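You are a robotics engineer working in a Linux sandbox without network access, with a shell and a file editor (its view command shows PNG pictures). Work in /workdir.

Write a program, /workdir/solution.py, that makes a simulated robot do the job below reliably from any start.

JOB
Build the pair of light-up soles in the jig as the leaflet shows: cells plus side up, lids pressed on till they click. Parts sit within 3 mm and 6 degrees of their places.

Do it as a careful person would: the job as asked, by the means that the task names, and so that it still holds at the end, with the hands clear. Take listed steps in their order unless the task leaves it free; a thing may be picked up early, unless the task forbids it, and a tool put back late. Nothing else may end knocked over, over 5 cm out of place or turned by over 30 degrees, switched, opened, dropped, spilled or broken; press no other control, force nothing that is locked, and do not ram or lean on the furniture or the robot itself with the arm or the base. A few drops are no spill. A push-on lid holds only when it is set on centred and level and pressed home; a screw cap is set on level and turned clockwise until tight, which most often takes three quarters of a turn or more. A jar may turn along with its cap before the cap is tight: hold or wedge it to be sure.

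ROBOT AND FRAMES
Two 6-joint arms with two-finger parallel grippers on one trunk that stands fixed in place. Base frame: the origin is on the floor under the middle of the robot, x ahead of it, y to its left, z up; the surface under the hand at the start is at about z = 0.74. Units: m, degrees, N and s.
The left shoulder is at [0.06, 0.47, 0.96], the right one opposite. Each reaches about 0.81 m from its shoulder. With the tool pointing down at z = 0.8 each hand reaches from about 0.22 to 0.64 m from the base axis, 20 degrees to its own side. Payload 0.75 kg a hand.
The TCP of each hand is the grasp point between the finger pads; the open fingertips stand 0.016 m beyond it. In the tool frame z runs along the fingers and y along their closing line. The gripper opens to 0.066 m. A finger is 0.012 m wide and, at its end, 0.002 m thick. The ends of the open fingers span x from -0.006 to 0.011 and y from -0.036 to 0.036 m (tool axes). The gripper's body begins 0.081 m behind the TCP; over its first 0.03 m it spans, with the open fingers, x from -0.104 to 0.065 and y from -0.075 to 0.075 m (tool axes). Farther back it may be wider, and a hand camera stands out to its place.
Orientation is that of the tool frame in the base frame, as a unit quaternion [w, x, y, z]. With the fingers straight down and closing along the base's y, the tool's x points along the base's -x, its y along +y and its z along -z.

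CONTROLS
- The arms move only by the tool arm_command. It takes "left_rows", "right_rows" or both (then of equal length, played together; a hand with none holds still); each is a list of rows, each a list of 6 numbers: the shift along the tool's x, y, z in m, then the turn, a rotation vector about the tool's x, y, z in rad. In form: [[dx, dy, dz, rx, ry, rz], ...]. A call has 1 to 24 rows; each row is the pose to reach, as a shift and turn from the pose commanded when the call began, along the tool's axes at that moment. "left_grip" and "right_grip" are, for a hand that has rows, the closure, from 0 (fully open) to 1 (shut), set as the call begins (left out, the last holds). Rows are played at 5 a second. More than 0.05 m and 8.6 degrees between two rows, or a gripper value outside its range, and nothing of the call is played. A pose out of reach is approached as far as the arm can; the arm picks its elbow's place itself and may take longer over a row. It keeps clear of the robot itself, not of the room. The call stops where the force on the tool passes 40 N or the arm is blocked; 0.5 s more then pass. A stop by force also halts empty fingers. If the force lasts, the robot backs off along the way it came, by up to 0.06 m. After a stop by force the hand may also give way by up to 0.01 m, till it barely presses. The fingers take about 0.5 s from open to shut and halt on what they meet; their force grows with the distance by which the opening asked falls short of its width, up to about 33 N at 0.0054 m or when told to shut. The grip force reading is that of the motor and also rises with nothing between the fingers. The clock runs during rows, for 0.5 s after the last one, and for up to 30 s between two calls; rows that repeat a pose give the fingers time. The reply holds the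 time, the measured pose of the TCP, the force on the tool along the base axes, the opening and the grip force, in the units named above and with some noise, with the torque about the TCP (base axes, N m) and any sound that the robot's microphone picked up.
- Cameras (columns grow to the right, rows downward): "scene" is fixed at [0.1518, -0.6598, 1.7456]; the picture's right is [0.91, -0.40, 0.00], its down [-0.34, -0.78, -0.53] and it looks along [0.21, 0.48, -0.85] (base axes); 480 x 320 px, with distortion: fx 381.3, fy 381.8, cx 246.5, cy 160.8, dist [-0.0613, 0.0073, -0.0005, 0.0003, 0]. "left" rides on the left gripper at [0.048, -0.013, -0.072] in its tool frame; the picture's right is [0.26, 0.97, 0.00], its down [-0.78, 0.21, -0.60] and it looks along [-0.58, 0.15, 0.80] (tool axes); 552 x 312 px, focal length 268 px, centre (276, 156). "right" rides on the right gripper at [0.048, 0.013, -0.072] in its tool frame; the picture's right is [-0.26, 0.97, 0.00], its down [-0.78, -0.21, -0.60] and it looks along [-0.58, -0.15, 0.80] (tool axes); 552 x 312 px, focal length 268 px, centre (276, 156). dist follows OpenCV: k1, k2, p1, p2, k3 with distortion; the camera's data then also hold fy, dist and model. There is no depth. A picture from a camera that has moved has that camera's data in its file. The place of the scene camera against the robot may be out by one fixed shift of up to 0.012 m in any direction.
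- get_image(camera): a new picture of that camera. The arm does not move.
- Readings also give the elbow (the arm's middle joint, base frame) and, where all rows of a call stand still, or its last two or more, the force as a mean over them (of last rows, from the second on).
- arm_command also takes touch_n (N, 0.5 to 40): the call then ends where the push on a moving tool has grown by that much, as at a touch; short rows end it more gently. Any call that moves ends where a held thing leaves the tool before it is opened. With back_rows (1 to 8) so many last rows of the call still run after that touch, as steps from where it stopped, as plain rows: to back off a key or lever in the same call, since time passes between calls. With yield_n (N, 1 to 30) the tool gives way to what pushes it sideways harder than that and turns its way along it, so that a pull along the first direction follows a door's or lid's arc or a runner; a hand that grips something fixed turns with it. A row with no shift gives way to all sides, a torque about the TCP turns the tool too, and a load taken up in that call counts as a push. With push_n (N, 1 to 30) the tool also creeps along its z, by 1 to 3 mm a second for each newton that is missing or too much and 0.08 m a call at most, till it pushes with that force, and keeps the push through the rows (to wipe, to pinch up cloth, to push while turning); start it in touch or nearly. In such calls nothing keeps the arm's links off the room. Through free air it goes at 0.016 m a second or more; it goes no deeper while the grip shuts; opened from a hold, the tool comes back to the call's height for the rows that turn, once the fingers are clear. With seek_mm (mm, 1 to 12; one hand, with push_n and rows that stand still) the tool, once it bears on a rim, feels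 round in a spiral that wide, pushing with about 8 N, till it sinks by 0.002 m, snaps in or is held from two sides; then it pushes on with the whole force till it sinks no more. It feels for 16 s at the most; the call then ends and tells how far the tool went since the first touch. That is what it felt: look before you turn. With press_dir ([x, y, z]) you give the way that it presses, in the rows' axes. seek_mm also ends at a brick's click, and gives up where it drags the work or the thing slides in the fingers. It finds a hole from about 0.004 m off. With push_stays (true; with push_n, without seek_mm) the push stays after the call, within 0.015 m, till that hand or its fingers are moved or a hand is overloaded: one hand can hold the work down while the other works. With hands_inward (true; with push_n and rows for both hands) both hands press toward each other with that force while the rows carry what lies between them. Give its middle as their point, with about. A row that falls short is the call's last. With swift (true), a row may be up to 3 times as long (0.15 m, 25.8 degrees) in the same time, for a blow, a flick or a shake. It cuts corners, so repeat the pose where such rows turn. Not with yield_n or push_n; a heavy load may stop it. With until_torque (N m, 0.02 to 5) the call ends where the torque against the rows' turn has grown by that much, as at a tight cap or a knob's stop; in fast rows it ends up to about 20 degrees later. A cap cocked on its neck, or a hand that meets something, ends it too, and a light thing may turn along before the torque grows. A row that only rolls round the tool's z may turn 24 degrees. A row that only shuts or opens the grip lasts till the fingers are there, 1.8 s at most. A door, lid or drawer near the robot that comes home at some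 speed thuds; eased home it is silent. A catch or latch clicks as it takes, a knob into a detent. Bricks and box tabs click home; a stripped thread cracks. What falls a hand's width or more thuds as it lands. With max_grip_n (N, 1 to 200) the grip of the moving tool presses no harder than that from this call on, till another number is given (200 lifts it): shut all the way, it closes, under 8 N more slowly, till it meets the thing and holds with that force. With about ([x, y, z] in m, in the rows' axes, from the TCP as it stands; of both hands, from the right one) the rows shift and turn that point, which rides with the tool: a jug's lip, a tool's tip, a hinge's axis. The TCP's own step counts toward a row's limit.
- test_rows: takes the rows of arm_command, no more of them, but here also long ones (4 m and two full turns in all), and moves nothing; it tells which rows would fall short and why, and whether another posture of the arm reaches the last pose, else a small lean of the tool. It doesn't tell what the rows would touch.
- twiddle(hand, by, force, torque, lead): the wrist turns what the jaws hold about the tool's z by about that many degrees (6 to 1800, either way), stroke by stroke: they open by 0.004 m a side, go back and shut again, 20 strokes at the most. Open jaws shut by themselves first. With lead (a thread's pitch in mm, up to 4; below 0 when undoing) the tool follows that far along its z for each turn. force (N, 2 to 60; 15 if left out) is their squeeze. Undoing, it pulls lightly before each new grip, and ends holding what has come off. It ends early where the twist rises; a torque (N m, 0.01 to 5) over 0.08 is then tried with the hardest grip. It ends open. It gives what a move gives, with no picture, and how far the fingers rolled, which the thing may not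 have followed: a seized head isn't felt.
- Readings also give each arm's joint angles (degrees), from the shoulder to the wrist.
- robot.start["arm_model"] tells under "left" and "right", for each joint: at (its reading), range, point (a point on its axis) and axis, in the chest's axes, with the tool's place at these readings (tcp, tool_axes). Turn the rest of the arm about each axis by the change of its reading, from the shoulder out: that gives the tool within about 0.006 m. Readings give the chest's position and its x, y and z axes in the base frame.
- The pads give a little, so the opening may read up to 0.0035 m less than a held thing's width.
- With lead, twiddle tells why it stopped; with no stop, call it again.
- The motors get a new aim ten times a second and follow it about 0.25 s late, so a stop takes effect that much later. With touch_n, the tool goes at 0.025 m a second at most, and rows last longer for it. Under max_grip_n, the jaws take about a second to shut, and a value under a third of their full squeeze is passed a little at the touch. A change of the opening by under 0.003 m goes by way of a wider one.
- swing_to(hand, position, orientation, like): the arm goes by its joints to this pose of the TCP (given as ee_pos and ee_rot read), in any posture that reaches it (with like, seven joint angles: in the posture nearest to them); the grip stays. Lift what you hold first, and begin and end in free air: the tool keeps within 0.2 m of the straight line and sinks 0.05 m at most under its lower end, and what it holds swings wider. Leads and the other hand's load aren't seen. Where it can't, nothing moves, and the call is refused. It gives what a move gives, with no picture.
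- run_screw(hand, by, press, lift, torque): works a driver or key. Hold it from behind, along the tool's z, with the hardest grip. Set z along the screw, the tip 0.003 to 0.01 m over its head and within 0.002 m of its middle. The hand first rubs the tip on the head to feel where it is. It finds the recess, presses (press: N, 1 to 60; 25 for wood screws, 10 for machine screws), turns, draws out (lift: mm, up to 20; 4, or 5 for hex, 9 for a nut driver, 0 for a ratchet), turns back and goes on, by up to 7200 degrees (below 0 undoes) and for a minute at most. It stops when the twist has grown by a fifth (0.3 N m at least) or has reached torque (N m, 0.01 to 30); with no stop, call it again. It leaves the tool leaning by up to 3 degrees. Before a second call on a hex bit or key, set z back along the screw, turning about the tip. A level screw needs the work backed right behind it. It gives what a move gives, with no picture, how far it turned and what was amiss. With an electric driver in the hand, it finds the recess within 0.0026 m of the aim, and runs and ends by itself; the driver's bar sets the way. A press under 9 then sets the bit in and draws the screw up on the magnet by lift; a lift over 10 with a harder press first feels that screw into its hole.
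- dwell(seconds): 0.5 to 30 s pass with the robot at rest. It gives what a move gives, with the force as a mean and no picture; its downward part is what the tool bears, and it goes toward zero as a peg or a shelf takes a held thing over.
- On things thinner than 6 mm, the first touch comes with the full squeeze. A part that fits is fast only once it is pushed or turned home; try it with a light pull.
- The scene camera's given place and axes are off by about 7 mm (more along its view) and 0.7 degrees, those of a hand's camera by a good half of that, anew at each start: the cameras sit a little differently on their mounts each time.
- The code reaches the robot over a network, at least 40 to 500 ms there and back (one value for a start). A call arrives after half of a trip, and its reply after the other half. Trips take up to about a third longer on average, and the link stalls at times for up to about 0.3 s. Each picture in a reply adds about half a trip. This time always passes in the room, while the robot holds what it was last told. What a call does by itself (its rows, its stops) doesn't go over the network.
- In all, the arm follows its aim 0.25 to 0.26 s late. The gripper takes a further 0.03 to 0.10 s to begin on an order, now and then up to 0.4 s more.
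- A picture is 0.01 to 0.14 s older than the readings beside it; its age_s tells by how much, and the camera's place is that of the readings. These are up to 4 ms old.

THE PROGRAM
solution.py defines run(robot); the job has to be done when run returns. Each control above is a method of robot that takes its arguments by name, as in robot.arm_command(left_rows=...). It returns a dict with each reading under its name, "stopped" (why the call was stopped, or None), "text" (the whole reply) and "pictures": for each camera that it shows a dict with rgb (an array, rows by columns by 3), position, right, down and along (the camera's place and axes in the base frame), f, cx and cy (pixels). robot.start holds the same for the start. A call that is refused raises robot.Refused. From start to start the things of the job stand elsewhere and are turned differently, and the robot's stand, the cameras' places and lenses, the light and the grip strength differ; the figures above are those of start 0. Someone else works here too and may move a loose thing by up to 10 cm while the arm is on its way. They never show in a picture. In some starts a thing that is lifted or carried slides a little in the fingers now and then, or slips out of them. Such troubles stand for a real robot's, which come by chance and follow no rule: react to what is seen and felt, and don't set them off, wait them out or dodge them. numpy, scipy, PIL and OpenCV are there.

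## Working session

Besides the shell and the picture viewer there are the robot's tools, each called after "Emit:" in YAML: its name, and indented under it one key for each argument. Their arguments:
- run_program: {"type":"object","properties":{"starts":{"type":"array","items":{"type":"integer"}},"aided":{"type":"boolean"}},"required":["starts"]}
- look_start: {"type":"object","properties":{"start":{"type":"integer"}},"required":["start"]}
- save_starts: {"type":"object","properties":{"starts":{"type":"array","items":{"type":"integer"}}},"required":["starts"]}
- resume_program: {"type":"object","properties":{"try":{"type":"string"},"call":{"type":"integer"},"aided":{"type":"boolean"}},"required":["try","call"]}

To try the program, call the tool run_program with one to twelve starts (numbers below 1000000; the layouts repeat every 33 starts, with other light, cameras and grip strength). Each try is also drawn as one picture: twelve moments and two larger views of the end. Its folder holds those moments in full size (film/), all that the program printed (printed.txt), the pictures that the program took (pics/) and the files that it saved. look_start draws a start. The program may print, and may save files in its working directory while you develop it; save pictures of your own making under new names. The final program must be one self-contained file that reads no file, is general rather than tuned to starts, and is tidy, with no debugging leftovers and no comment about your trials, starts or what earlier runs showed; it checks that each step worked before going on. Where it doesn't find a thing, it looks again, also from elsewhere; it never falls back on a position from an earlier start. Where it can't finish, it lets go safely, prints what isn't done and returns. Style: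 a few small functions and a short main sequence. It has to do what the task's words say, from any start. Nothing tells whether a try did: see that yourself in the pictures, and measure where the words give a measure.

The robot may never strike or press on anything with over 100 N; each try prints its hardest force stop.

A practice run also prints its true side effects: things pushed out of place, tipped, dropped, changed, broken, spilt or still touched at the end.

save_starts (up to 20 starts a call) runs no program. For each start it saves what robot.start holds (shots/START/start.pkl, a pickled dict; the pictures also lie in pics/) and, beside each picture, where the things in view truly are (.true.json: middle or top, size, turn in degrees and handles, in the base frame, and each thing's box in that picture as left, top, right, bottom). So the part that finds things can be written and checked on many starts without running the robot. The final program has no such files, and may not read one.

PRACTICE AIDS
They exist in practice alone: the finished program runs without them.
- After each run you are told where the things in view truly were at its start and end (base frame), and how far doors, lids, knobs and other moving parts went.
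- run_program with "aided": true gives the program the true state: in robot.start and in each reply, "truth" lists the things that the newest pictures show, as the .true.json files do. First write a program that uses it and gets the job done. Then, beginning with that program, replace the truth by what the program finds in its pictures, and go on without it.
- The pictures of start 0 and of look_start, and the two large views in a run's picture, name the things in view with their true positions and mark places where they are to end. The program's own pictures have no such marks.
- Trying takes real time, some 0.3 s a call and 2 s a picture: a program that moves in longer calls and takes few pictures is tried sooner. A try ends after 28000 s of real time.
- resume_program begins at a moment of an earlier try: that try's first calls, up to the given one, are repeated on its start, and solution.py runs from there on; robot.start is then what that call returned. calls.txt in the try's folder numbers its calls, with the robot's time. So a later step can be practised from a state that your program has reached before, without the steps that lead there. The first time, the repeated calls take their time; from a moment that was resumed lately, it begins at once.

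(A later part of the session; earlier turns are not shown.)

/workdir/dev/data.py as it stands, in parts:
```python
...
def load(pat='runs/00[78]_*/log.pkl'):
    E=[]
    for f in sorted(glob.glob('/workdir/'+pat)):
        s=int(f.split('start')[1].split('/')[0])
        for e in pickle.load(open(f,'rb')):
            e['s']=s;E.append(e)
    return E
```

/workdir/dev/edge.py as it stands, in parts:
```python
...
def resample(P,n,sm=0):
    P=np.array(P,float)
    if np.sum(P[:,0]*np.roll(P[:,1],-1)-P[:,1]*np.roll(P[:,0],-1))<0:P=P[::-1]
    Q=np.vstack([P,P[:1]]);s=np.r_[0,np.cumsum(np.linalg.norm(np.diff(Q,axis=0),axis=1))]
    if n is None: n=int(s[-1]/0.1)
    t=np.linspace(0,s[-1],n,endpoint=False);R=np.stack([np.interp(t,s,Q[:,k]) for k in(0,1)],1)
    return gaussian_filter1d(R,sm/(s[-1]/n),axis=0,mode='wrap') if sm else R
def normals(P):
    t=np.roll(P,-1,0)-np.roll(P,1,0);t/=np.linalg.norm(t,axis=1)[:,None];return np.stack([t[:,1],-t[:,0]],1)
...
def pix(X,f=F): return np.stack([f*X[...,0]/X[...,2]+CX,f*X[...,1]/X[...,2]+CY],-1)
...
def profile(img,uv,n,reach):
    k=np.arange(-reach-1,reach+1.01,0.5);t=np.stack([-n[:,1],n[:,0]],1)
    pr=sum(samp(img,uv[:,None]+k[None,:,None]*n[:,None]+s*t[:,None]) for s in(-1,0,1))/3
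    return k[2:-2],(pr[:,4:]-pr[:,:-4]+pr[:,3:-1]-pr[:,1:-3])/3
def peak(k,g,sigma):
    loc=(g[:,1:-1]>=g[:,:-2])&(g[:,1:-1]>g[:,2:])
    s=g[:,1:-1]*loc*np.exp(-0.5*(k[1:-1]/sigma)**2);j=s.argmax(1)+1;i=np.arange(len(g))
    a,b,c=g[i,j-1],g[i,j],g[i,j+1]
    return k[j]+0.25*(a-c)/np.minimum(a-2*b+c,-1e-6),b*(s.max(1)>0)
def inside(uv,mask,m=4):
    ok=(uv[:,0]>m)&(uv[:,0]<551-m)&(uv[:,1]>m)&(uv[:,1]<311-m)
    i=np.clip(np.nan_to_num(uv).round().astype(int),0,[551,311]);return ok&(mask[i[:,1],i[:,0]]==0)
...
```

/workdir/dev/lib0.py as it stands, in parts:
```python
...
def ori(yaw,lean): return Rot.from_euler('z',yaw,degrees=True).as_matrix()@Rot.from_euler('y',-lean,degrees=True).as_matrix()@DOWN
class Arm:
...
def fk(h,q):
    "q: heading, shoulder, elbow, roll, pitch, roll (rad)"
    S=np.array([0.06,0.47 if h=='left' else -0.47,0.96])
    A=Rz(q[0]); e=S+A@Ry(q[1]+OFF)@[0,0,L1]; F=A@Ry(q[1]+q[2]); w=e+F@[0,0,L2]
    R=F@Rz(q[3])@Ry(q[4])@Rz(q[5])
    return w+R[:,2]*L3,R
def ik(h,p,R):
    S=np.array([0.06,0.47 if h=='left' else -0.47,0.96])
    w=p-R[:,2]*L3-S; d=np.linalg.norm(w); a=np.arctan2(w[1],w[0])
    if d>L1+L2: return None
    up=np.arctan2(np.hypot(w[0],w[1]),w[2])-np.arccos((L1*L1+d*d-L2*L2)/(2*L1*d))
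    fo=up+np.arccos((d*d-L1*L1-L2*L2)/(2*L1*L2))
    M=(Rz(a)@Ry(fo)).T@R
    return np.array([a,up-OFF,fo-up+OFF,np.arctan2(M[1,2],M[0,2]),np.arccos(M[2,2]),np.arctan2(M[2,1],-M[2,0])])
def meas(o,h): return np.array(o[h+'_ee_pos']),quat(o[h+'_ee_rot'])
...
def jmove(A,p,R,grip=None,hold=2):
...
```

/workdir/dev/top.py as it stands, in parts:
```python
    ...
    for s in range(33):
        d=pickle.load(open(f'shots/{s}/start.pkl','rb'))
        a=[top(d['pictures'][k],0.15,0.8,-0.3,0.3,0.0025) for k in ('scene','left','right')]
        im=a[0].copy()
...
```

```bash
cd /workdir; python3 - <<'E'
import pickle,numpy as np,cv2
np.set_printoptions(precision=2,suppress=True,linewidth=200)
L=pickle.load(open('runs/010_start0/servo.pkl','rb'))
for h,mode,k,qt,qc,qm,e,t in L[:40]:
    print(mode,k,'cmd',np.degrees(qc-qt),'err',np.degrees(qm-qt),e)
for s in (0,1,3):
    L=pickle.load(open(f'runs/010_start{s}/servo.pkl','rb'))
    e=np.array([l[6] for l in L]).reshape(6,4,5,3)
    print(s,np.sqrt((e[:,1:]**2).mean(0)).transpose(0,2,1).reshape(3,-1))
F=pickle.load(open('runs/010_start0/fin.pkl','rb'))
print([f['w'] for f in F])
ims=[(255*(f['pic']['rgb'][::-1,::-1,::-1]/255)**0.5).astype('u1') for f in F if f['h']=='left']
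cv2.imwrite('v/a.png',np.vstack([np.hstack(ims[:3]),np.hstack(ims[3:])]))
E
```

```text
a 0 cmd [ 0.05  0.64  0.19  0.13 -0.29 -0.22] err [-0.07 -0.41  0.55  0.15 -0.53 -0.44] [-0.5  0.   1.2]
a 1 cmd [ 0.1   0.96 -0.25  0.01  0.13  0.13] err [ 0.01  0.18  0.58  0.05 -0.2  -0.12] [-1.4  2.3 -4.7]
a 2 cmd [ 0.1   0.82 -0.71 -0.04  0.29  0.23] err [-0.    0.34 -0.14  0.02 -0.06 -0.04] [ 0.2 -0.3 -2.4]
a 3 cmd [ 0.1   0.54 -0.6  -0.05  0.34  0.26] err [-0.03  0.38 -0.24  0.04  0.52 -0.12] [-0.6  1.  -2.5]
a 4 cmd [ 0.12  0.24 -0.41 -0.09 -0.08  0.36] err [-0.01  0.36 -0.24 -0.05  0.39  0.39] [-0.5  0.5 -2.3]
a 0 cmd [ 0.13 -0.12 -0.26 -0.06 -0.28  0.08] err [-0.01  0.07 -0.58 -0.07  0.12 -0.03] [ 1.2 -2.2  2.3]
a 1 cmd [ 0.14 -0.18  0.2  -0.   -0.37  0.1 ] err [-0.03  0.03 -0.25 -0.03 -0.15 -0.12] [ 0.7 -1.7  1.1]
a 2 cmd [ 0.16 -0.2   0.4   0.02 -0.25  0.2 ] err [ 0.04  0.09  0.41 -0.07 -0.31  0.1 ] [-0.7  1.1 -2.9]
a 3 cmd [ 0.13 -0.27  0.07  0.07  0.    0.12] err [ 0.05  0.09  0.41  0.01  0.05 -0.  ] [-1.   2.4 -3. ]
a 4 cmd [ 0.09 -0.34 -0.26  0.06 -0.04  0.12] err [-0.02  0.06  0.31  0.17 -0.02 -0.14] [-0.7  1.5 -2.1]
a 0 cmd [ 0.11 -0.45 -0.56 -0.09  0.09  0.27] err [ 0.06 -0.32  0.03 -0.17  0.22  0.08] [-0.1  0.4  2.7]
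a 1 cmd [ 0.06 -0.19 -0.58  0.05 -0.09  0.21] err [ 0.08 -0.19 -0.31 -0.25  0.3   0.17] [ 0.6 -0.6  3.1]
a 2 cmd [-0.   -0.04 -0.33  0.25 -0.33  0.07] err [ 0.07 -0.27 -0.22  0.04  0.03 -0.  ] [ 1.5 -0.8  3.7]
a 3 cmd [-0.06  0.18 -0.16  0.22 -0.35  0.08] err [ 0.06 -0.26 -0.22  0.2  -0.19  0.  ] [ 2.2 -1.3  3.9]
a 4 cmd [-0.11  0.39  0.02  0.06 -0.2   0.08] err [ 0.09 -0.25 -0.18  0.02 -0.29  0.09] [ 2.  -1.5  3.5]
hold 0 cmd [-0.11  0.39  0.02  0.06 -0.2   0.08] err [ 0.04 -0.18 -0.2   0.1  -0.24  0.01] [ 1.7 -1.5  2.9]
hold 1 cmd [-0.11  0.39  0.02  0.06 -0.2   0.08] err [ 0.06 -0.15 -0.19 -0.01 -0.22  0.08] [ 1.5 -1.4  2.5]
hold 2 cmd [-0.11  0.39  0.02  0.06 -0.2   0.08] err [ 0.07 -0.16 -0.16 -0.01 -0.24  0.08] [ 1.5 -1.3  2.5]
hold 3 cmd [-0.11  0.39  0.02  0.06 -0.2   0.08] err [ 0.06 -0.17 -0.09 -0.   -0.3   0.06] [ 1.4 -1.2  2.2]
hold 4 cmd [-0.11  0.39  0.02  0.06 -0.2   0.08] err [ 0.04 -0.09 -0.13  0.07 -0.23  0.  ] [ 1.3 -1.1  1.7]
a 0 cmd [-0.02  0.32  0.51  0.35 -0.41 -0.11] err [-0.01 -0.22  0.14 -0.05 -0.05 -0.2 ] [-0.3 -0.1  1.6]
a 1 cmd [-0.01  0.5   0.4   0.39 -0.37  0.05] err [-0.02 -0.15  0.35 -0.03 -0.33 -0.23] [-0.5  0.1 -0.1]
a 2 cmd [ 0.    0.62  0.12  0.41 -0.1   0.23] err [ 0.02  0.22  0.22 -0.15  0.09  0.33] [-1.3  1.2 -4. ]
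a 3 cmd [-0.01  0.44 -0.06  0.53 -0.18 -0.03] err [-0.01  0.22  0.25  0.02  0.12  0.2 ] [-1.4  1.4 -4.2]
a 4 cmd [-0.    0.27 -0.26  0.51 -0.28 -0.19] err [-0.01  0.24 -0.14  0.13 -0.02 -0.19] [ 0.4 -0.1 -1.6]
a 0 cmd [ 0.    0.01 -0.19  0.4  -0.15 -0.02] err [-0.02 -0.1  -0.3   0.14  0.37 -0.06] [ 0.5 -0.2  2.4]
a 1 cmd [ 0.01  0.09  0.05  0.29 -0.45  0.03] err [ 0.02 -0.11 -0.24  0.09 -0.1  -0.09] [ 1.5 -0.9  3. ]
a 2 cmd [-0.01  0.18  0.24  0.22 -0.37  0.1 ] err [ 0.03 -0.04 -0.01  0.07 -0.39  0.02] [ 1.2 -0.7  1.2]
a 3 cmd [-0.03  0.22  0.25  0.16 -0.06  0.08] err [ 0.02 -0.09  0.14 -0.04 -0.03 -0.06] [-0.2  0.4  0.1]
a 4 cmd [-0.04  0.29  0.14  0.19 -0.03  0.13] err [-0.03 -0.04  0.06  0.22  0.23 -0.3 ] [-0.5  0.8 -0.3]
a 0 cmd [-0.02  0.25  0.05  0.01 -0.11  0.38] err [ 0.04 -0.1   0.04 -0.31  0.17  0.61] [-0.6  0.2  0.5]
a 1 cmd [-0.05  0.33  0.02  0.26 -0.25 -0.1 ] err [-0.01  0.04 -0.19 -0.16  0.16  0.36] [-0.1 -0.6  0.5]
a 2 cmd [-0.04  0.3   0.17  0.39 -0.37 -0.39] err [-0.02  0.06 -0.18  0.03  0.17 -0.28] [ 0.1 -0.3  0.3]
a 3 cmd [-0.02  0.26  0.31  0.37 -0.51 -0.17] err [-0.02  0.05 -0.11  0.03  0.1  -0.29] [ 0.  -0.2  0. ]
a 4 cmd [-0.    0.22  0.4   0.34 -0.59  0.07] err [-0.03  0.06  0.14  0.51 -0.39 -0.31] [ 0.8  0.2 -0.9]
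hold 0 cmd [-0.    0.22  0.4   0.34 -0.59  0.07] err [-0.04  0.04  0.24  0.52 -0.47 -0.33] [ 0.6  0.3 -1.2]
hold 1 cmd [-0.    0.22  0.4   0.34 -0.59  0.07] err [-0.02  0.04  0.28  0.51 -0.5  -0.3 ] [ 0.7  0.5 -1.3]
hold 2 cmd [-0.    0.22  0.4   0.34 -0.59  0.07] err [-0.03  0.04  0.31  0.52 -0.54 -0.32] [ 0.6  0.5 -1.5]
hold 3 cmd [-0.    0.22  0.4   0.34 -0.59  0.07] err [-0.01  0.09  0.21  0.43 -0.37 -0.28] [ 0.5  0.6 -1.7]
hold 4 cmd [-0.    0.22  0.4   0.34 -0.59  0.07] err [-0.02  0.08  0.25  0.44 -0.39 -0.3 ] [ 0.4  0.6 -1.8]
0 [[0.93 0.9  0.76 0.8  0.64 0.99 0.99 0.69 1.13 0.79 2.74 1.72 1.34 1.53 1.65]
 [1.04 0.5  0.81 1.09 1.1  0.6  0.56 0.79 0.92 0.88 1.93 1.4  1.74 1.85 1.82]
 [0.94 0.9  0.92 0.9  0.87 0.85 0.81 0.74 0.7  0.65 1.67 1.61 1.67 1.63 1.57]]
1 [[0.8  1.26 1.12 0.77 0.42 0.75 0.77 1.04 0.91 1.56 2.15 1.55 1.02 0.54 0.56]
 [0.5  0.73 0.63 0.46 0.34 0.42 0.41 0.72 0.6  0.66 2.28 1.86 1.17 1.   0.78]
 [0.34 0.34 0.34 0.35 0.44 0.59 0.51 0.47 0.42 0.42 0.8  0.88 0.93 1.03 1.15]]
3 [[1.01 0.63 0.73 0.75 0.66 0.71 0.4  0.52 0.53 0.67 1.91 1.14 0.8  1.21 1.6 ]
 [0.57 0.77 1.   0.82 0.56 0.57 0.71 0.94 0.97 0.83 2.12 1.61 1.04 1.   1.03]
 [0.54 0.57 0.55 0.57 0.6  0.89 0.92 0.97 1.05 1.07 1.13 1.22 1.27 1.36 1.48]]
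[0.0661, 0.0658, 0.0502, 0.05, 0.0361, 0.036, 0.0202, 0.0201, 0.0101, 0.0099, 0.0002, 0.0]
```

View /workdir/v/a.png

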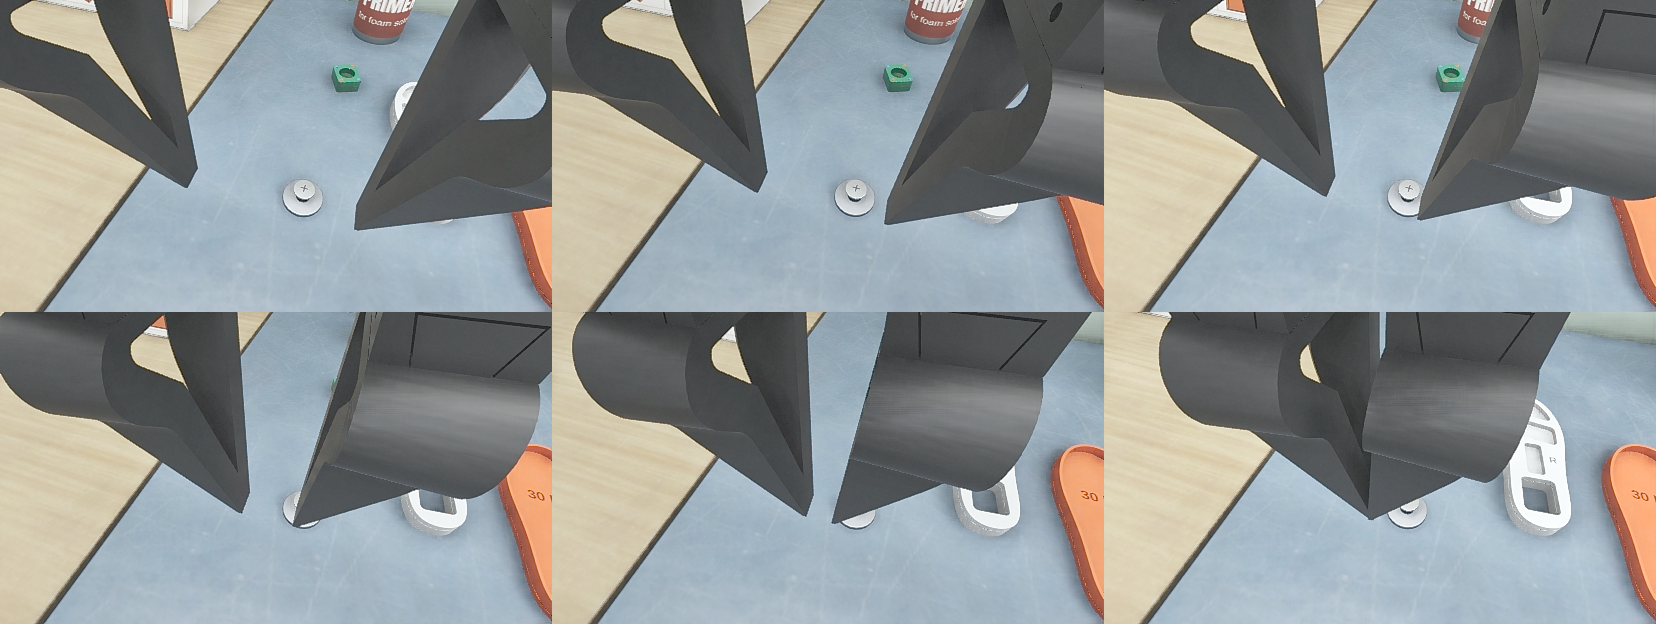

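```bash
cd /workdir; python3 - <<'E'
import pickle,numpy as np,cv2
F=pickle.load(open('runs/010_start0/fin.pkl','rb'))
rows=[]
for f in [F[0],F[4],F[8]]:
    im=(255*(f['pic']['rgb'][...,::-1]/255)**0.5).astype('u1')[60:200,160:400]
    rows.append(cv2.resize(im,None,fx=3.4,fy=3.4,interpolation=cv2.INTER_CUBIC))
f=F[1];im=(255*(f['pic']['rgb'][...,::-1]/255)**0.5).astype('u1')[60:200,160:400];rows.append(cv2.resize(im,None,fx=3.4,fy=3.4,interpolation=cv2.INTER_CUBIC))
cv2.imwrite('v/a.png',np.vstack([np.hstack(rows[:2]),np.hstack(rows[2:])]))
E
```

```text
(no output)
```

View /workdir/v/a.png

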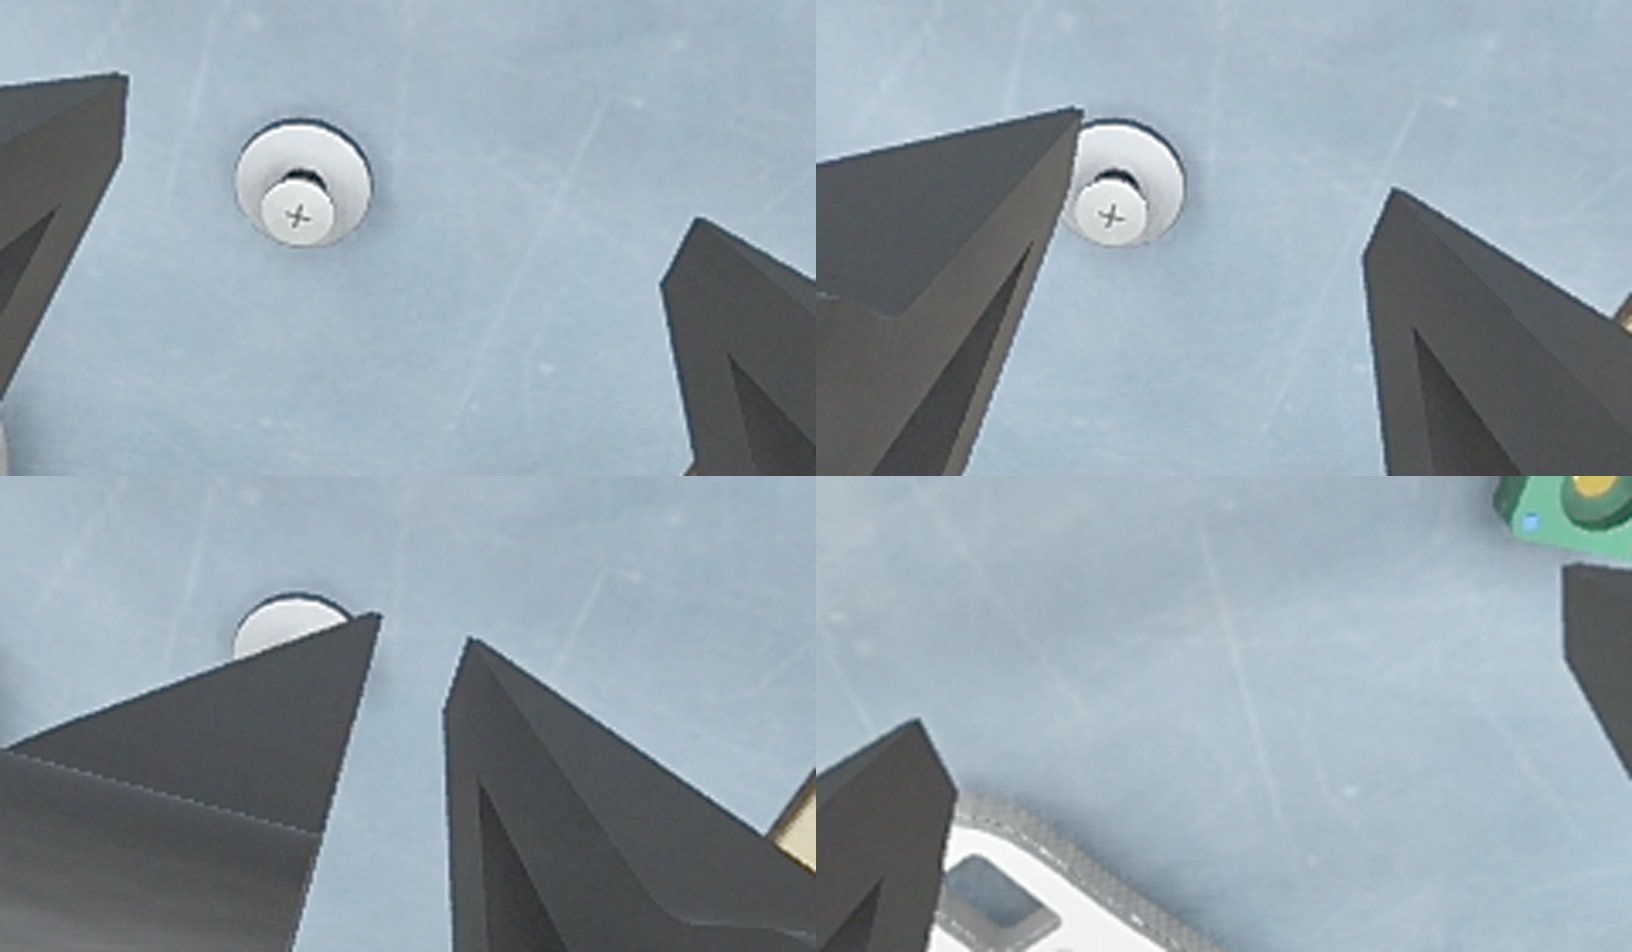

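```bash
cd /workdir; cat > dev/fing.py <<'E'
import sys;sys.path.insert(0,'dev')
from edge import *;import pickle,glob
from scipy.optimize import least_squares
np.set_printoptions(precision=2,suppress=True,linewidth=200)
def mount(h):
    s=1 if h=='left' else -1
    r=np.array([0.257*s,0.9665,0]);a=np.array([-0.576,0.153*s,0.803]);r/=np.linalg.norm(r);a-=r*(a@r);a/=np.linalg.norm(a)
    return np.array([r,np.cross(a,r),a]),np.array([48,-13*s,-72.])
def pr(h,P,m):
    R,t=mount(h);X=(P-t-m[:3])@Rot.from_rotvec(np.radians(m[3:])).as_matrix()@R.T;return pix(X)
def pts(G,s,w): return np.c_[G[:,0],s*(w/2+G[:,1]),G[:,2]]
D=[]
for f in sorted(glob.glob('runs/010*/fin.pkl')):
    for e in pickle.load(open(f,'rb')):
        if e['w']>0.015: D.append(((f,e['h']),e['h'],e['w']*1000,e['pic']['rgb'].astype('f')))
for s in range(33):
    d=pickle.load(open(f'shots/{s}/start.pkl','rb'))
    for h in('left','right'): D.append(((s,h),h,66.0,d['pictures'][h]['rgb'].astype('f')))
K=sorted({d[0] for d in D},key=str)
G=np.array([[12,12,-14],[6,0.5,16],[-6,0.3,16],[-9,0.2,-14.]])
obs={-1:[(160,85.6),(197.4,82.1),(195.6,107),(160,177.6)],1:[(400,142.4),(365.3,124.1),(354.4,144.4),(363.8,195.9)]}
def r0(x):
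    G=x.reshape(4,3);r=[]
    for s in obs:
        uv=pr('left',pts(G,s,66),np.zeros(6));o=np.array(obs[s]);r+=list((uv-o)[1:3].ravel())
        for a,b in((0,1),(3,2)):
            t=o[a]-o[b];t/=np.linalg.norm(t);d=uv[a]-o[b];r.append(t[0]*d[1]-t[1]*d[0])
    return np.r_[r,G[0,2]+10,G[3,2]+10]
G=least_squares(r0,G.ravel()).x.reshape(4,3);print(G)
def samples(G,s,w):
    P=pts(G,s,w);u=np.linspace(0.12,0.88,12)[:,None]
    return np.vstack([P[i]+(P[i+1]-P[i])*u for i in range(3)]),np.repeat(np.diff(P,axis=0),12,0)
M={k:np.zeros(6) for k in K}
def measure(d,m,reach):
    k,h,w,img=d;out=[]
    for s in(-1,1):
        P,T=samples(G,s,w);uv=pr(h,P,m);t=pr(h,P+0.01*T,m)-uv;t/=np.linalg.norm(t,axis=1)[:,None];n=np.stack([t[:,1],-t[:,0]],1)*-s
        kk,g=profile(img,uv,n,reach);dd,gg=peak(kk,g.mean(2).clip(0),reach)
        ok=(gg>8)&inside(uv,np.zeros((312,552)))
        if w<40 and s==(-1 if h=='left' else 1): ok[12:]=False
        out.append((s,uv+n*dd[:,None],n,ok))
    return out
def res(G,d,m,o,bias=0):
    return np.concatenate([((np.sum((pr(d[1],samples(G,s,d[2])[0],m)-uv)*n,1))+bias)*ok for s,uv,n,ok in o])
SP=np.array([2.5,2.5,2.5,.3,.3,.3])
for reach in (24,16,10,6,3):
    for k in K:
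        L=[d for d in D if d[0]==k];O=[measure(d,M[k],reach) for d in L]
        M[k]=least_squares(lambda m:np.r_[np.concatenate([res(G,d,m,o) for d,o in zip(L,O)]),m/SP*.5],M[k],loss='soft_l1',f_scale=1).x
for it in range(3):
    O=[measure(d,M[d[0]],3) for d in D]
    def f(x):
        G=x[:12].reshape(4,3);m=x[12:].reshape(-1,6)
        r=np.concatenate([res(G,d,m[K.index(d[0])],o) for d,o in zip(D,O)])
        return np.r_[r/np.sqrt(1+abs(r)/0.5)/0.5,(m/SP).ravel(),10*(G[0,2]+10),10*(G[3,2]+10)]
    S=np.zeros((72*len(D)+6*len(K)+2,12+6*len(K)),bool);S[:,:12]=1
    for i,d in enumerate(D): j=12+6*K.index(d[0]);S[72*i:72*i+72,j:j+6]=1
    S[72*len(D):-2,12:]=np.eye(6*len(K))
    x=least_squares(f,np.r_[G.ravel(),np.concatenate([M[k] for k in K])],jac_sparsity=S,max_nfev=12).x
    G=x[:12].reshape(4,3);M=dict(zip(K,x[12:].reshape(-1,6)))
    r=np.concatenate([res(G,d,M[d[0]],o) for d,o in zip(D,O)]);print(G,np.median(abs(r[r!=0])),(r!=0).mean())
A=np.array(list(M.values()));print(A.mean(0),A.std(0),abs(A).max(0))
for k in K:
    if isinstance(k[0],str) or k[0] in(0,1,3): print(k,M[k])
pickle.dump((G,M),open('dev/fing.pkl','wb'))
E
time python3 dev/fing.py
```

```text
[[ 15.46   3.86 -10.  ]
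 [ 11.79  -4.71   7.6 ]
 [  3.41  -4.99   7.11]
 [ -4.11  -2.77 -10.  ]]
[[ 14.11  11.41  -9.95]
 [  8.73  -0.47  16.58]
 [ -0.93  -0.89  15.58]
 [-10.1    1.58  -9.97]] 0.10645959274077305 0.8342592592592593
[[ 13.31  14.26 -10.  ]
 [  7.82   0.25  19.19]
 [ -2.11  -0.16  18.18]
 [-12.26   2.66  -9.99]] 0.11273967221678285 0.9135802469135802
[[ 13.28  14.28 -10.  ]
 [  7.78   0.28  19.28]
 [ -2.17  -0.13  18.27]
 [-12.36   2.71 -10.  ]] 0.10976945950649605 0.9163580246913581
[ 0.   -0.23 -0.01  0.06  0.   -0.1 ] [3.53 2.52 6.6  0.34 0.13 0.48] [11.6   7.39 21.17  1.11  0.44  1.87]
('runs/010_start0/fin.pkl', 'left') [ 2.81 -1.82 -3.49  0.2  -0.3  -0.06]
('runs/010_start0/fin.pkl', 'right') [ 0.75 -3.49  8.47  0.07 -0.34 -0.2 ]
('runs/010_start1/fin.pkl', 'left') [-4.35  2.21  8.79  0.12 -0.05 -0.24]
('runs/010_start1/fin.pkl', 'right') [-0.95 -0.71  2.33 -0.4  -0.19  0.01]
('runs/010_start3/fin.pkl', 'left') [-6.12 -2.27  0.14 -0.12 -0.09  0.01]
('runs/010_start3/fin.pkl', 'right') [ 0.58  2.12  3.36 -0.41 -0.12  0.05]
(0, 'left') [ 2.35 -2.17 -3.22  0.02 -0.1  -0.14]
(0, 'right') [ 0.66 -3.31  8.27  0.12 -0.21 -0.13]
(1, 'left') [-4.3   2.04  8.66  0.06 -0.02 -0.27]
(1, 'right') [-1.1  -0.21  2.39 -0.15 -0.1   0.11]
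(3, 'left') [-6.26 -2.07  0.04 -0.01  0.05  0.06]
(3, 'right') [ 0.56  2.3   3.51 -0.27 -0.12  0.05]
real	1m22.913s
user	1m20.071s
sys	0m0.970s
```

```bash
cd /workdir; cat dev/err.py | head -40; cat > dev/err3.py <<'E'
import sys;sys.path.insert(0,'dev')
from lib0 import *
import pickle
from scipy.optimize import least_squares
np.set_printoptions(precision=2,suppress=True,linewidth=200)
D=pickle.load(open('dev/err.pkl','rb'));G,M=pickle.load(open('dev/fing.pkl','rb'))
exec(open('dev/err2.py').read().split("D=pickle.load(open('dev/err.pkl','rb'))")[1].split('K=list')[0])
for k in D:
    x=least_squares(lambda x:np.r_[res(x,k[1],D[k]).ravel(),x[6:9]/10,x[9:]*1.5],np.zeros(12)).x
    print(k,len(D[k]),x[:6],x[6:9],x[9:],'fing',M[k],'diff',x[6:9]-M[k][:3])
print({pickle.load(open(f'shots/{s}/start.pkl','rb'))['pictures']['left']['f'] for s in range(33)})
A=np.array([v for k,v in M.items() if not isinstance(k[0],str)]);print(np.sort(A[:,2]));print(np.cov(A[::2,:3].T))
E
python3 dev/err3.py
```

```text
import sys;sys.path.insert(0,'dev')
from ba import *
from lib0 import ik,fk,meas
E=load();st=pickle.load(open('dev/st2.pkl','rb'));prep(E)
D={}
for i,c in sorted(st['C'].items()):
    e=E[i]
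    if e['s']==22 and e['name']=='jig': continue
    p,R=meas(e['o'],e['h']);q=ik(e['h'],p,R)
    R0,t0=e['c0'];dR=c[0].T@R0 # world rotation nominal->true
    ptrue=c[1]+dR@(p*1000-t0)
    D.setdefault((e['s'],e['h']),[]).append((q,Rot.from_matrix(dR).as_rotvec(),ptrue-p*1000,R,p,e['name']))
pickle.dump(D,open('dev/err.pkl','wb'))
for k in list(D)[:5]:
    print(k)
    for q,w,d,R,p,n in D[k]: print(np.degrees(q).round(0),'w',np.degrees(w),'wt',np.degrees(R.T@w),'d',d.round(1),'dt',(R.T@d).round(1))
(0, 'left') 11 [-0.12  0.02 -0.43 -0.04  0.43 -3.79] [ 2.73 -2.12 -5.03] [ 0.14 -0.23 -0.  ] fing [ 2.35 -2.17 -3.22  0.02 -0.1  -0.14] diff [ 0.39  0.05 -1.81]
(0, 'right') 11 [-0.33 -0.09 -0.15  0.98  0.43 -1.16] [ 0.89 -3.36  6.26] [ 0.05 -0.27 -0.  ] fing [ 0.66 -3.31  8.27  0.12 -0.21 -0.13] diff [ 0.24 -0.06 -2.01]
(1, 'left') 11 [-1.06 -0.23  0.63  2.57 -1.27  1.31] [-3.89  1.06  4.89] [-0.04  0.02  0.  ] fing [-4.3   2.04  8.66  0.06 -0.02 -0.27] diff [ 0.41 -0.98 -3.77]
(1, 'right') 11 [-0.21  0.05 -0.03 -0.14  0.44 -4.05] [-0.53 -0.35  0.34] [-0.36 -0.17  0.  ] fing [-1.1  -0.21  2.39 -0.15 -0.1   0.11] diff [ 0.58 -0.14 -2.05]
(2, 'left') 11 [-0.61  0.01 -0.48  1.82  0.89 -0.07] [-0.27  0.3   6.54] [ 0.1  -0.16  0.  ] fing [ 1.65 -2.78 -1.77  0.95  0.12 -1.21] diff [-1.92  3.07  8.3 ]
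(2, 'right') 11 [-1.58  0.75 -2.39  2.23  4.67 -3.58] [-5.33  0.79  3.83] [-0.23 -0.35 -0.  ] fing [-4.95  0.59  2.29 -0.18 -0.2   0.01] diff [-0.38  0.21  1.54]
(12, 'left') 8 [-0.82 -0.11  0.4   2.34 -0.58 -2.13] [ 0.21  0.33 -3.78] [-0.23  0.1   0.  ] fing [-0.64  0.42 -0.36 -0.21  0.02 -0.08] diff [ 0.85 -0.09 -3.42]
(12, 'right') 8 [ 0.66 -0.25  0.25 -1.12 -0.82  2.36] [-1.32 -0.54  4.07] [ 0.47 -0.2  -0.  ] fing [-2.25 -1.07  5.83  0.23 -0.07  0.07] diff [ 0.93  0.53 -1.76]
(22, 'left') 2 [ 0.24  0.06  2.29 -2.53 -5.59 -4.74] [  1.36  -3.7  -12.78] [ 0.1  -0.05  0.  ] fing [ 1.91 -1.06  0.94  0.16 -0.08 -0.28] diff [ -0.55  -2.65 -13.71]
(22, 'right') 4 [-0.27 -0.34  0.19  0.75  0.03  1.42] [-2.51 -2.26  7.5 ] [-0.55  0.02  0.  ] fing [-2.54 -2.39  9.61 -0.1  -0.04  0.12] diff [ 0.04  0.13 -2.11]
(6, 'left') 8 [ 0.91 -0.01  0.02 -2.42  0.47 -1.86] [ 6.2   2.24 -9.06] [-0.26 -0.29  0.  ] fing [ 5.44  2.14 -5.26 -0.24 -0.15 -0.2 ] diff [ 0.77  0.11 -3.8 ]
(6, 'right') 7 [ 0.53  0.31 -0.95 -1.46  1.13 -0.34] [-0.79 -2.81 -4.02] [ 0.2 -0.1 -0. ] fing [-1.26 -2.63 -2.21  0.17 -0.01  0.14] diff [ 0.47 -0.19 -1.82]
(7, 'left') 6 [ 1.21 -0.18  0.41 -3.05  0.11  0.52] [ 0.22  0.73 -9.  ] [-0.33  0.25 -0.  ] fing [  1.96  -3.14 -14.94   0.55   0.12  -1.02] diff [-1.74  3.87  5.94]
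(7, 'right') 8 [-0.05 -0.6   0.89  0.88 -1.36  1.03] [ 0.28  1.9  -2.51] [-0.32 -0.69 -0.  ] fing [ 0.1   1.32  0.84  0.07 -0.3  -0.14] diff [ 0.18  0.58 -3.35]
{267.7}
[-21.17 -18.63 -14.94 -14.79 -12.43 -10.11  -8.94  -8.85  -8.72  -8.67  -8.27  -5.26  -4.37  -3.92  -3.45  -3.22  -2.88  -2.75  -2.73  -2.38  -2.21  -1.97  -1.96  -1.77  -0.84  -0.36  -0.14   0.04
   0.09   0.09   0.44   0.55   0.84   0.84   0.94   1.22   1.33   1.74   1.92   1.99   2.29   2.39   2.47   2.58   3.51   3.52   3.57   3.58   3.63   3.79   3.79   4.38   4.92   5.41   5.83   6.43
   6.49   6.52   6.84   7.42   8.27   8.66   8.69   8.73   9.61   9.9 ]
[[ 12.3   -2.78 -17.38]
 [ -2.78   5.44  11.06]
 [-17.38  11.06  58.17]]
```

```bash
cd /workdir; cat > solution.py <<'E'
import sys; sys.path.insert(0,'/workdir/dev')
from lib0 import *
import pickle
def both(robot,arms,Q,**k):
    a={}
    for h,A in arms.items():
        W=[fk(h,q) for q in Q[h]]
        a[h+'_rows']=[list(np.r_[A.R.T@(p-A.p),Rot.from_matrix(A.R.T@R).as_rotvec()]) for p,R in W];A.p,A.R=W[-1]
    o=robot.arm_command(**a,**k)
    if o['stopped']: print(o['stopped'])
    return {h:meas(o,h) for h in arms}
def run(robot):
    rng=np.random.default_rng(1)
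    arms={h:Arm(robot,h) for h in ('left','right')};log=[];SG=dict(left=1,right=-1)
    HY=np.radians([.2,.6,.4,.3,.3,.3])
    for ip,(p,yaw,lean) in enumerate((([0.42,0.14,0.84],0,12),([0.57,0.14,0.84],-30,25))):
        P={h:np.array(p)*[1,SG[h],1] for h in arms};R={h:ori(yaw*SG[h],lean) for h in arms}
        for h,A in arms.items(): jmove(A,P[h]+[0,0,.03],R[h])
        for rep in range(7):
            for m in ('fast','slow','dith','dith2','low'):
                d=np.r_[rng.uniform(-.002,.002,2),0]
                q=lambda h,z:ik(h,P[h]+d+[0,0,z],R[h])
                both(robot,arms,{h:[q(h,.03)]*2 for h in arms})
                if m=='fast': Q={h:[q(h,0)]*3 for h in arms}
                if m=='slow': Q={h:[q(h,z) for z in np.r_[.02,.012,np.linspace(.008,0,9),0,0]] for h in arms}
                if m=='low': Q={h:[q(h,z) for z in np.r_[.015,0,0,0,0,0,0,0,0,0,0,0,0]] for h in arms}
                if m=='dith': Q={h:[q(h,.01),q(h,0)]+[q(h,0)+HY*a for a in(-1.5,1.3,-1.1,1,-.9,.8,-.7,.5,0,0)] for h in arms}
                if m=='dith2': Q={h:[q(h,.01),q(h,0)]+[q(h,0)+HY*a for a in(-1.5,-1.5,1.2,1.2,-.9,-.9,.6,.6,0,0)] for h in arms}
                r=both(robot,arms,Q)
                for h in arms: log.append((ip,m,h,(r[h][0]-P[h]-d)*1000,np.degrees(ik(h,*r[h])-q(h,0))))
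        for h,A in arms.items(): jmove(A,P[h]+[0,0,.03],R[h])
    st=[]
    for j in (1,2,4):
        q0={h:ik(h,A.p,A.R) for h,A in arms.items()}
        for a in np.r_[np.arange(0,1.7,.2),np.arange(1.4,-.1,-.2)]:
            r=both(robot,arms,{h:[q0[h]+np.eye(6)[j]*np.radians(a)]*2 for h in arms})
            st.append((j,a,{h:np.degrees(ik(h,*r[h])-q0[h]) for h in arms}))
    pickle.dump((log,st),open('servo.pkl','wb'))
E
```

```text
(no output)
```

Emit:
run_program:
  starts: [0,6]
  aided: true

```text
start 0: the program ran to its end; ended at 367 s after 199 calls; force stops 0; side effects: none; picture: runs/011_start0/film.png
truly, at the start (base frame, m): left outsole middle [0.465, 0.182, 0.747], turned -90.0 degrees; left midsole middle [0.501, -0.494, 0.749], turned -65.0 degrees; left ball cushion middle [0.269, 0.222, 0.744], turned -178.0 degrees; left toe cushion middle [0.273, -0.359, 0.744], turned 76.0 degrees; shank middle [0.317, 0.162, 0.744], turned 167.0 degrees; heel light middle [0.594, 0.402, 0.748], turned -67.0 degrees; coin cell middle [0.404, 0.41, 0.758], turned -89.0 degrees; right outsole middle [0.402, -0.23, 0.747], turned 101.0 degrees; right midsole middle [0.511, 0.298, 0.749], turned -84.0 degrees; right ball cushion middle [0.253, -0.224, 0.744], turned 128.0 degrees; right toe cushion middle [0.195, 0.112, 0.744], turned -46.0 degrees; shank middle [0.196, -0.287, 0.744], turned 109.0 degrees; heel light middle [0.363, -0.333, 0.748], turned -26.0 degrees; coin cell middle [0.568, -0.368, 0.758], turned -127.0 degrees; cell lid middle [0.279, 0.414, 0.745], turned -20.0 degrees; cell lid middle [0.571, -0.095, 0.745], turned -63.0 degrees
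truly, at the end (base frame, m): left outsole middle [0.465, 0.182, 0.747], turned -90.0 degrees; left midsole middle [0.501, -0.494, 0.749], turned -65.0 degrees; left ball cushion middle [0.269, 0.222, 0.744], turned -178.0 degrees; left toe cushion middle [0.273, -0.359, 0.744], turned 76.0 degrees; shank middle [0.317, 0.162, 0.744], turned 167.0 degrees; heel light middle [0.594, 0.402, 0.748], turned -67.0 degrees; coin cell middle [0.404, 0.41, 0.758], turned -89.0 degrees; right outsole middle [0.402, -0.23, 0.747], turned 101.0 degrees; right midsole middle [0.511, 0.298, 0.749], turned -84.0 degrees; right ball cushion middle [0.253, -0.224, 0.744], turned 128.0 degrees; right toe cushion middle [0.195, 0.112, 0.744], turned -46.0 degrees; shank middle [0.196, -0.287, 0.744], turned 109.0 degrees; heel light middle [0.363, -0.333, 0.748], turned -26.0 degrees; coin cell middle [0.568, -0.368, 0.758], turned -127.0 degrees; cell lid middle [0.279, 0.414, 0.745], turned -20.0 degrees; cell lid middle [0.571, -0.095, 0.745], turned -63.0 degrees

start 6: the program ran to its end; ended at 353 s after 199 calls; force stops 0; side effects: none; picture: runs/011_start6/film.png
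truly, at the start (base frame, m): left outsole middle [0.448, 0.257, 0.747], turned -79.0 degrees; left midsole middle [0.438, -0.225, 0.749], turned -91.0 degrees; left ball cushion middle [0.34, 0.488, 0.744], turned 175.0 degrees; left toe cushion middle [0.304, -0.112, 0.744], turned 110.0 degrees; shank middle [0.509, 0.557, 0.744], turned -117.0 degrees; heel light middle [0.435, 0.524, 0.748], turned 74.0 degrees; coin cell middle [0.714, 0.349, 0.758], turned -95.0 degrees; right outsole middle [0.559, -0.102, 0.747], turned 96.0 degrees; right midsole middle [0.502, 0.408, 0.749], turned -119.0 degrees; right ball cushion middle [0.318, 0.094, 0.744], turned -49.0 degrees; right toe cushion middle [0.35, 0.357, 0.744], turned -170.0 degrees; shank middle [0.426, -0.334, 0.744], turned 1.0 degrees; heel light middle [0.425, -0.102, 0.748], turned -177.0 degrees; coin cell middle [0.526, -0.326, 0.758], turned -52.0 degrees; cell lid middle [0.28, 0.292, 0.745], turned 85.0 degrees; cell lid middle [0.297, -0.304, 0.745], turned 75.0 degrees
truly, at the end (base frame, m): left outsole middle [0.448, 0.257, 0.747], turned -79.0 degrees; left midsole middle [0.438, -0.225, 0.749], turned -91.0 degrees; left ball cushion middle [0.34, 0.488, 0.744], turned 175.0 degrees; left toe cushion middle [0.304, -0.112, 0.744], turned 110.0 degrees; shank middle [0.509, 0.557, 0.744], turned -117.0 degrees; heel light middle [0.435, 0.524, 0.748], turned 74.0 degrees; coin cell middle [0.714, 0.349, 0.758], turned -95.0 degrees; right outsole middle [0.559, -0.102, 0.747], turned 96.0 degrees; right midsole middle [0.502, 0.408, 0.749], turned -119.0 degrees; right ball cushion middle [0.318, 0.094, 0.744], turned -49.0 degrees; right toe cushion middle [0.35, 0.357, 0.744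], turned -170.0 degrees; shank middle [0.426, -0.334, 0.744], turned 1.0 degrees; heel light middle [0.425, -0.102, 0.748], turned -177.0 degrees; cell lid middle [0.28, 0.292, 0.745], turned 85.0 degrees; cell lid middle [0.297, -0.304, 0.745], turned 75.0 degrees; cell rest middle [0.526, -0.326, 0.748], turned -52.0 degrees
```

```bash
cd /workdir; python3 - <<'E'
import pickle,numpy as np,glob
np.set_printoptions(precision=2,suppress=True,linewidth=200)
for f in sorted(glob.glob('runs/011*/servo.pkl')):
    L,st=pickle.load(open(f,'rb'))
    for m in ('fast','slow','low','dith','dith2'):
        print(m.ljust(6),end='')
        for ip in(0,1):
            for h in('left','right'):
                e=np.array([l[3] for l in L if l[:3]==(ip,m,h)]);print(e.mean(0).round(1),e.std(0,ddof=1),end=' | ')
        print()
for j in (1,2,4):
    print(j,np.array([s[1] for s in st if s[0]==j]))
    for h in('left','right'): print(' ',np.array([s[2][h][j] for s in st if s[0]==j]))
    print('  other',np.array([s[2]['left'][3] for s in st if s[0]==j]))
E
```

```text
fast  [ 1.7 -3.3  7.6] [0.97 1.   0.99] | [1.6 2.1 6.2] [0.66 0.88 0.85] | [ 0.7 -1.6  8.4] [0.52 0.82 0.9 ] | [1.4 1.  6.7] [0.83 1.04 0.94] | 
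slow  [ 1.  -2.6  7.2] [0.47 0.61 0.86] | [1.7 1.5 6.6] [0.7  0.5  1.14] | [ 0.8 -2.   7.7] [0.26 0.72 0.78] | [1.1 1.3 6.5] [0.34 0.53 0.63] | 
low   [ 1.7 -2.2  7.8] [0.65 0.62 0.97] | [1.9 1.8 5.7] [0.63 0.61 0.91] | [ 0.3 -1.9  7.8] [0.8  1.1  0.93] | [1.  1.1 6.7] [0.53 0.78 0.7 ] | 
dith  [-0.4 -0.7  3.1] [0.91 0.68 1.09] | [1.2 0.3 2.7] [0.48 0.6  1.04] | [-0.7 -0.2  2.5] [0.54 0.8  0.5 ] | [-0.3 -0.2  1.4] [0.62 0.63 1.34] | 
dith2 [-0.8  0.2 -0.3] [1.01 0.76 1.22] | [-0.1 -0.5 -1.1] [0.91 1.21 1.63] | [-2.3 -0.4 -3.7] [1.02 1.38 2.14] | [-0.7 -0.2 -1.8] [0.33 0.32 1.89] | 
fast  [ 0.6 -2.7  6. ] [1.12 0.83 1.35] | [1.  1.8 6.7] [1.57 1.1  1.58] | [ 0.8 -1.2  6.9] [1.98 1.28 2.38] | [0.4 2.1 7. ] [0.79 1.44 1.94] | 
slow  [ 0.5 -2.2  5.8] [0.32 0.72 0.94] | [1.1 2.1 6.8] [0.65 0.72 0.58] | [ 0.8 -1.7  5.3] [0.56 0.55 0.83] | [0.4 1.8 6.4] [0.68 0.69 0.69] | 
low   [ 1.  -2.1  5.3] [1.15 1.17 1.21] | [0.6 2.  6.3] [1.13 0.75 0.88] | [ 0.3 -1.4  5.7] [0.53 1.44 1.25] | [0.5 1.9 6.4] [0.9  1.23 1.1 ] | 
dith  [-0.2 -0.6  1.7] [0.73 0.94 1.29] | [0.4 0.6 2.7] [0.41 1.22 1.36] | [-1.1  0.  -2. ] [1.   1.12 1.88] | [-0.4  0.2  0.2] [0.85 0.6  0.98] | 
dith2 [-0.6  0.3 -1.1] [1.2  0.79 1.71] | [-0.6  0.1 -1. ] [1.36 1.34 1.62] | [-1.9  0.4 -3.8] [1.48 1.06 1.22] | [-1.5  0.7 -0.5] [0.8  1.75 1.85] | 
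1 [0.  0.2 0.4 0.6 0.8 1.  1.2 1.4 1.6 1.4 1.2 1.  0.8 0.6 0.4 0.2 0. ]
  [1.5  1.5  1.39 1.44 1.41 1.39 1.43 1.43 1.43 1.46 1.54 1.48 1.42 1.45 1.4  1.41 1.39]
  [0.98 1.   0.92 0.96 0.92 0.94 0.89 0.94 1.1  1.1  1.09 1.13 1.13 1.21 1.21 1.15 1.16]
  other [-0.35 -0.35 -0.17 -0.15 -0.17 -0.37 -0.43 -0.43 -0.73 -0.55 -0.46 -0.52 -0.35 -0.35 -0.41 -0.5  -0.5 ]
2 [0.  0.2 0.4 0.6 0.8 1.  1.2 1.4 1.6 1.4 1.2 1.  0.8 0.6 0.4 0.2 0. ]
  [-0.16 -0.17 -0.13  0.04  0.87  0.78  0.79  1.18  1.12  1.12  1.15  1.22  0.88  0.81  0.6   0.07 -0.  ]
  [-0.47 -0.55 -0.33 -0.01  0.07  0.41  0.79  0.8   0.86  1.03  0.89  0.87  0.8   0.64  0.61 -0.07 -0.03]
  other [-0.5  -0.5  -0.5  -0.5  -0.41 -0.4  -0.46 -0.7  -0.97 -0.97 -0.34 -0.24 -0.26 -0.14 -0.21 -0.27 -0.22]
4 [0.  0.2 0.4 0.6 0.8 1.  1.2 1.4 1.6 1.4 1.2 1.  0.8 0.6 0.4 0.2 0. ]
  [0.47 0.5  0.46 0.54 1.15 1.55 1.53 1.59 2.33 2.16 1.9  1.58 1.6  1.64 0.93 0.91 0.89]
  [0.78 0.43 0.52 0.54 0.89 1.01 1.31 1.4  1.98 2.29 2.3  2.18 1.35 1.34 1.28 1.11 0.92]
  other [-0.23 -0.23 -0.23 -0.61 -0.23 -0.46 -0.64 -0.64 -0.59 -0.54  0.11 -0.38 -0.38 -0.39 -0.56 -0.52 -0.83]
```

```bash
cd /workdir; cat > dev/shapes.py <<'E'
import sys;sys.path.insert(0,'dev')
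from edge import *;import pickle
from scipy.spatial import cKDTree
from scipy.optimize import least_squares
np.set_printoptions(precision=2,suppress=True,linewidth=200)
st=pickle.load(open('dev/st2.pkl','rb'));S=st['S'];print(st['Z'])
def dist(P,Q):
    Q=resample(Q,4000);N=normals(Q);j=cKDTree(Q).query(P)[1];return np.sum((P-Q[j])*N[j],1)
for k in('out','outI'): d=dist(S[k],S['mid']);print(k,d.mean(),d.std(),d.min(),d.max())
x=least_squares(lambda x:dist(S['pocket']-x[:2],S['out'])-x[2],[-50,0,1]);print('pocket',x.x,x.fun.std())
print('plate',S['plate'].min(0),S['plate'].max(0),np.median(S['plate'][abs(S['plate'][:,0])<80][:,1].clip(0)[S['plate'][abs(S['plate'][:,0])<80][:,1]>0]))
P=S['plate']
for a in(0,1):
    for s in(-1,1): m=(abs(P[:,1-a])<90)&(P[:,a]*s>0);print(a,s,P[m,a].mean(),P[m,a].std())
for k in('toeP','ballP','shankP','heelP','mid','out'): print(k,S[k].min(0),S[k].max(0),(S[k].min(0)+S[k].max(0))/2)
im=np.zeros((1000,1700,3),'u1')
def dr(P,c,o,sc):
    cv2.polylines(im,[((P*[sc,-sc]+o)*16).astype('i4')],True,c,1,cv2.LINE_AA,4)
for k in('out','outI','mid','toeP','ballP','shankP','heelP'): dr(S[k],(255,255,255),(230,500),5)
for k,k2,o in(('toeP','toe',(800,250)),('ballP','ball',(800,750)),('shankP','shank',(1400,250)),('heelP','light',(1400,750))):
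    c=(S[k].min(0)+S[k].max(0))/2;dr(S[k]-c,(255,255,255),o,11);dr(S[k2],(0,255,255),o,11)
    if k=='ballP': dr(c-S[k],(0,0,255),o,11)
cv2.imwrite('v/a.png',im)
E
python3 dev/shapes.py
```

```text
{'zout': np.float64(13.99998335250775), 'zmid': np.float64(18.07590008605642), 'zjig': np.float64(12.825956067990766), 'zcush': 9, 'zlight': 16, 'zshank': 7, 'zrib': 9, 'zlid': 9.5, 'zcell': 19.2, 'zrest': 4}
out 3.7390399616370935 0.13785512761742 3.4783048118543887 4.027780027427343
outI 0.8284161672765956 0.1279962047813919 0.5285814847513537 1.017007323307825
pocket [-52.17  -0.43   1.  ] 0.06763686692677313
plate [-111.78 -114.94] [111.86 114.93] 114.7570892941113
0 -1 -111.72515891078805 0.013897956921879373
0 1 111.7746839711248 0.045781472140916823
1 -1 -114.74014147930593 0.03470764602542011
1 1 114.76085874634904 0.05569485729173413
toeP [-25.13  49.83] [25.02 86.67] [-0.06 68.25]
ballP [-27.51  11.51] [26.91 49.37] [-0.3  30.44]
shankP [ -8.53 -33.73] [9.14 7.67] [  0.31 -13.03]
heelP [-15.73 -78.14] [ 16.63 -39.81] [  0.45 -58.97]
mid [-35.57 -93.26] [35.   93.31] [-0.29  0.02]
out [-39.31 -96.9 ] [38.73 97.31] [-0.29  0.2 ]
```

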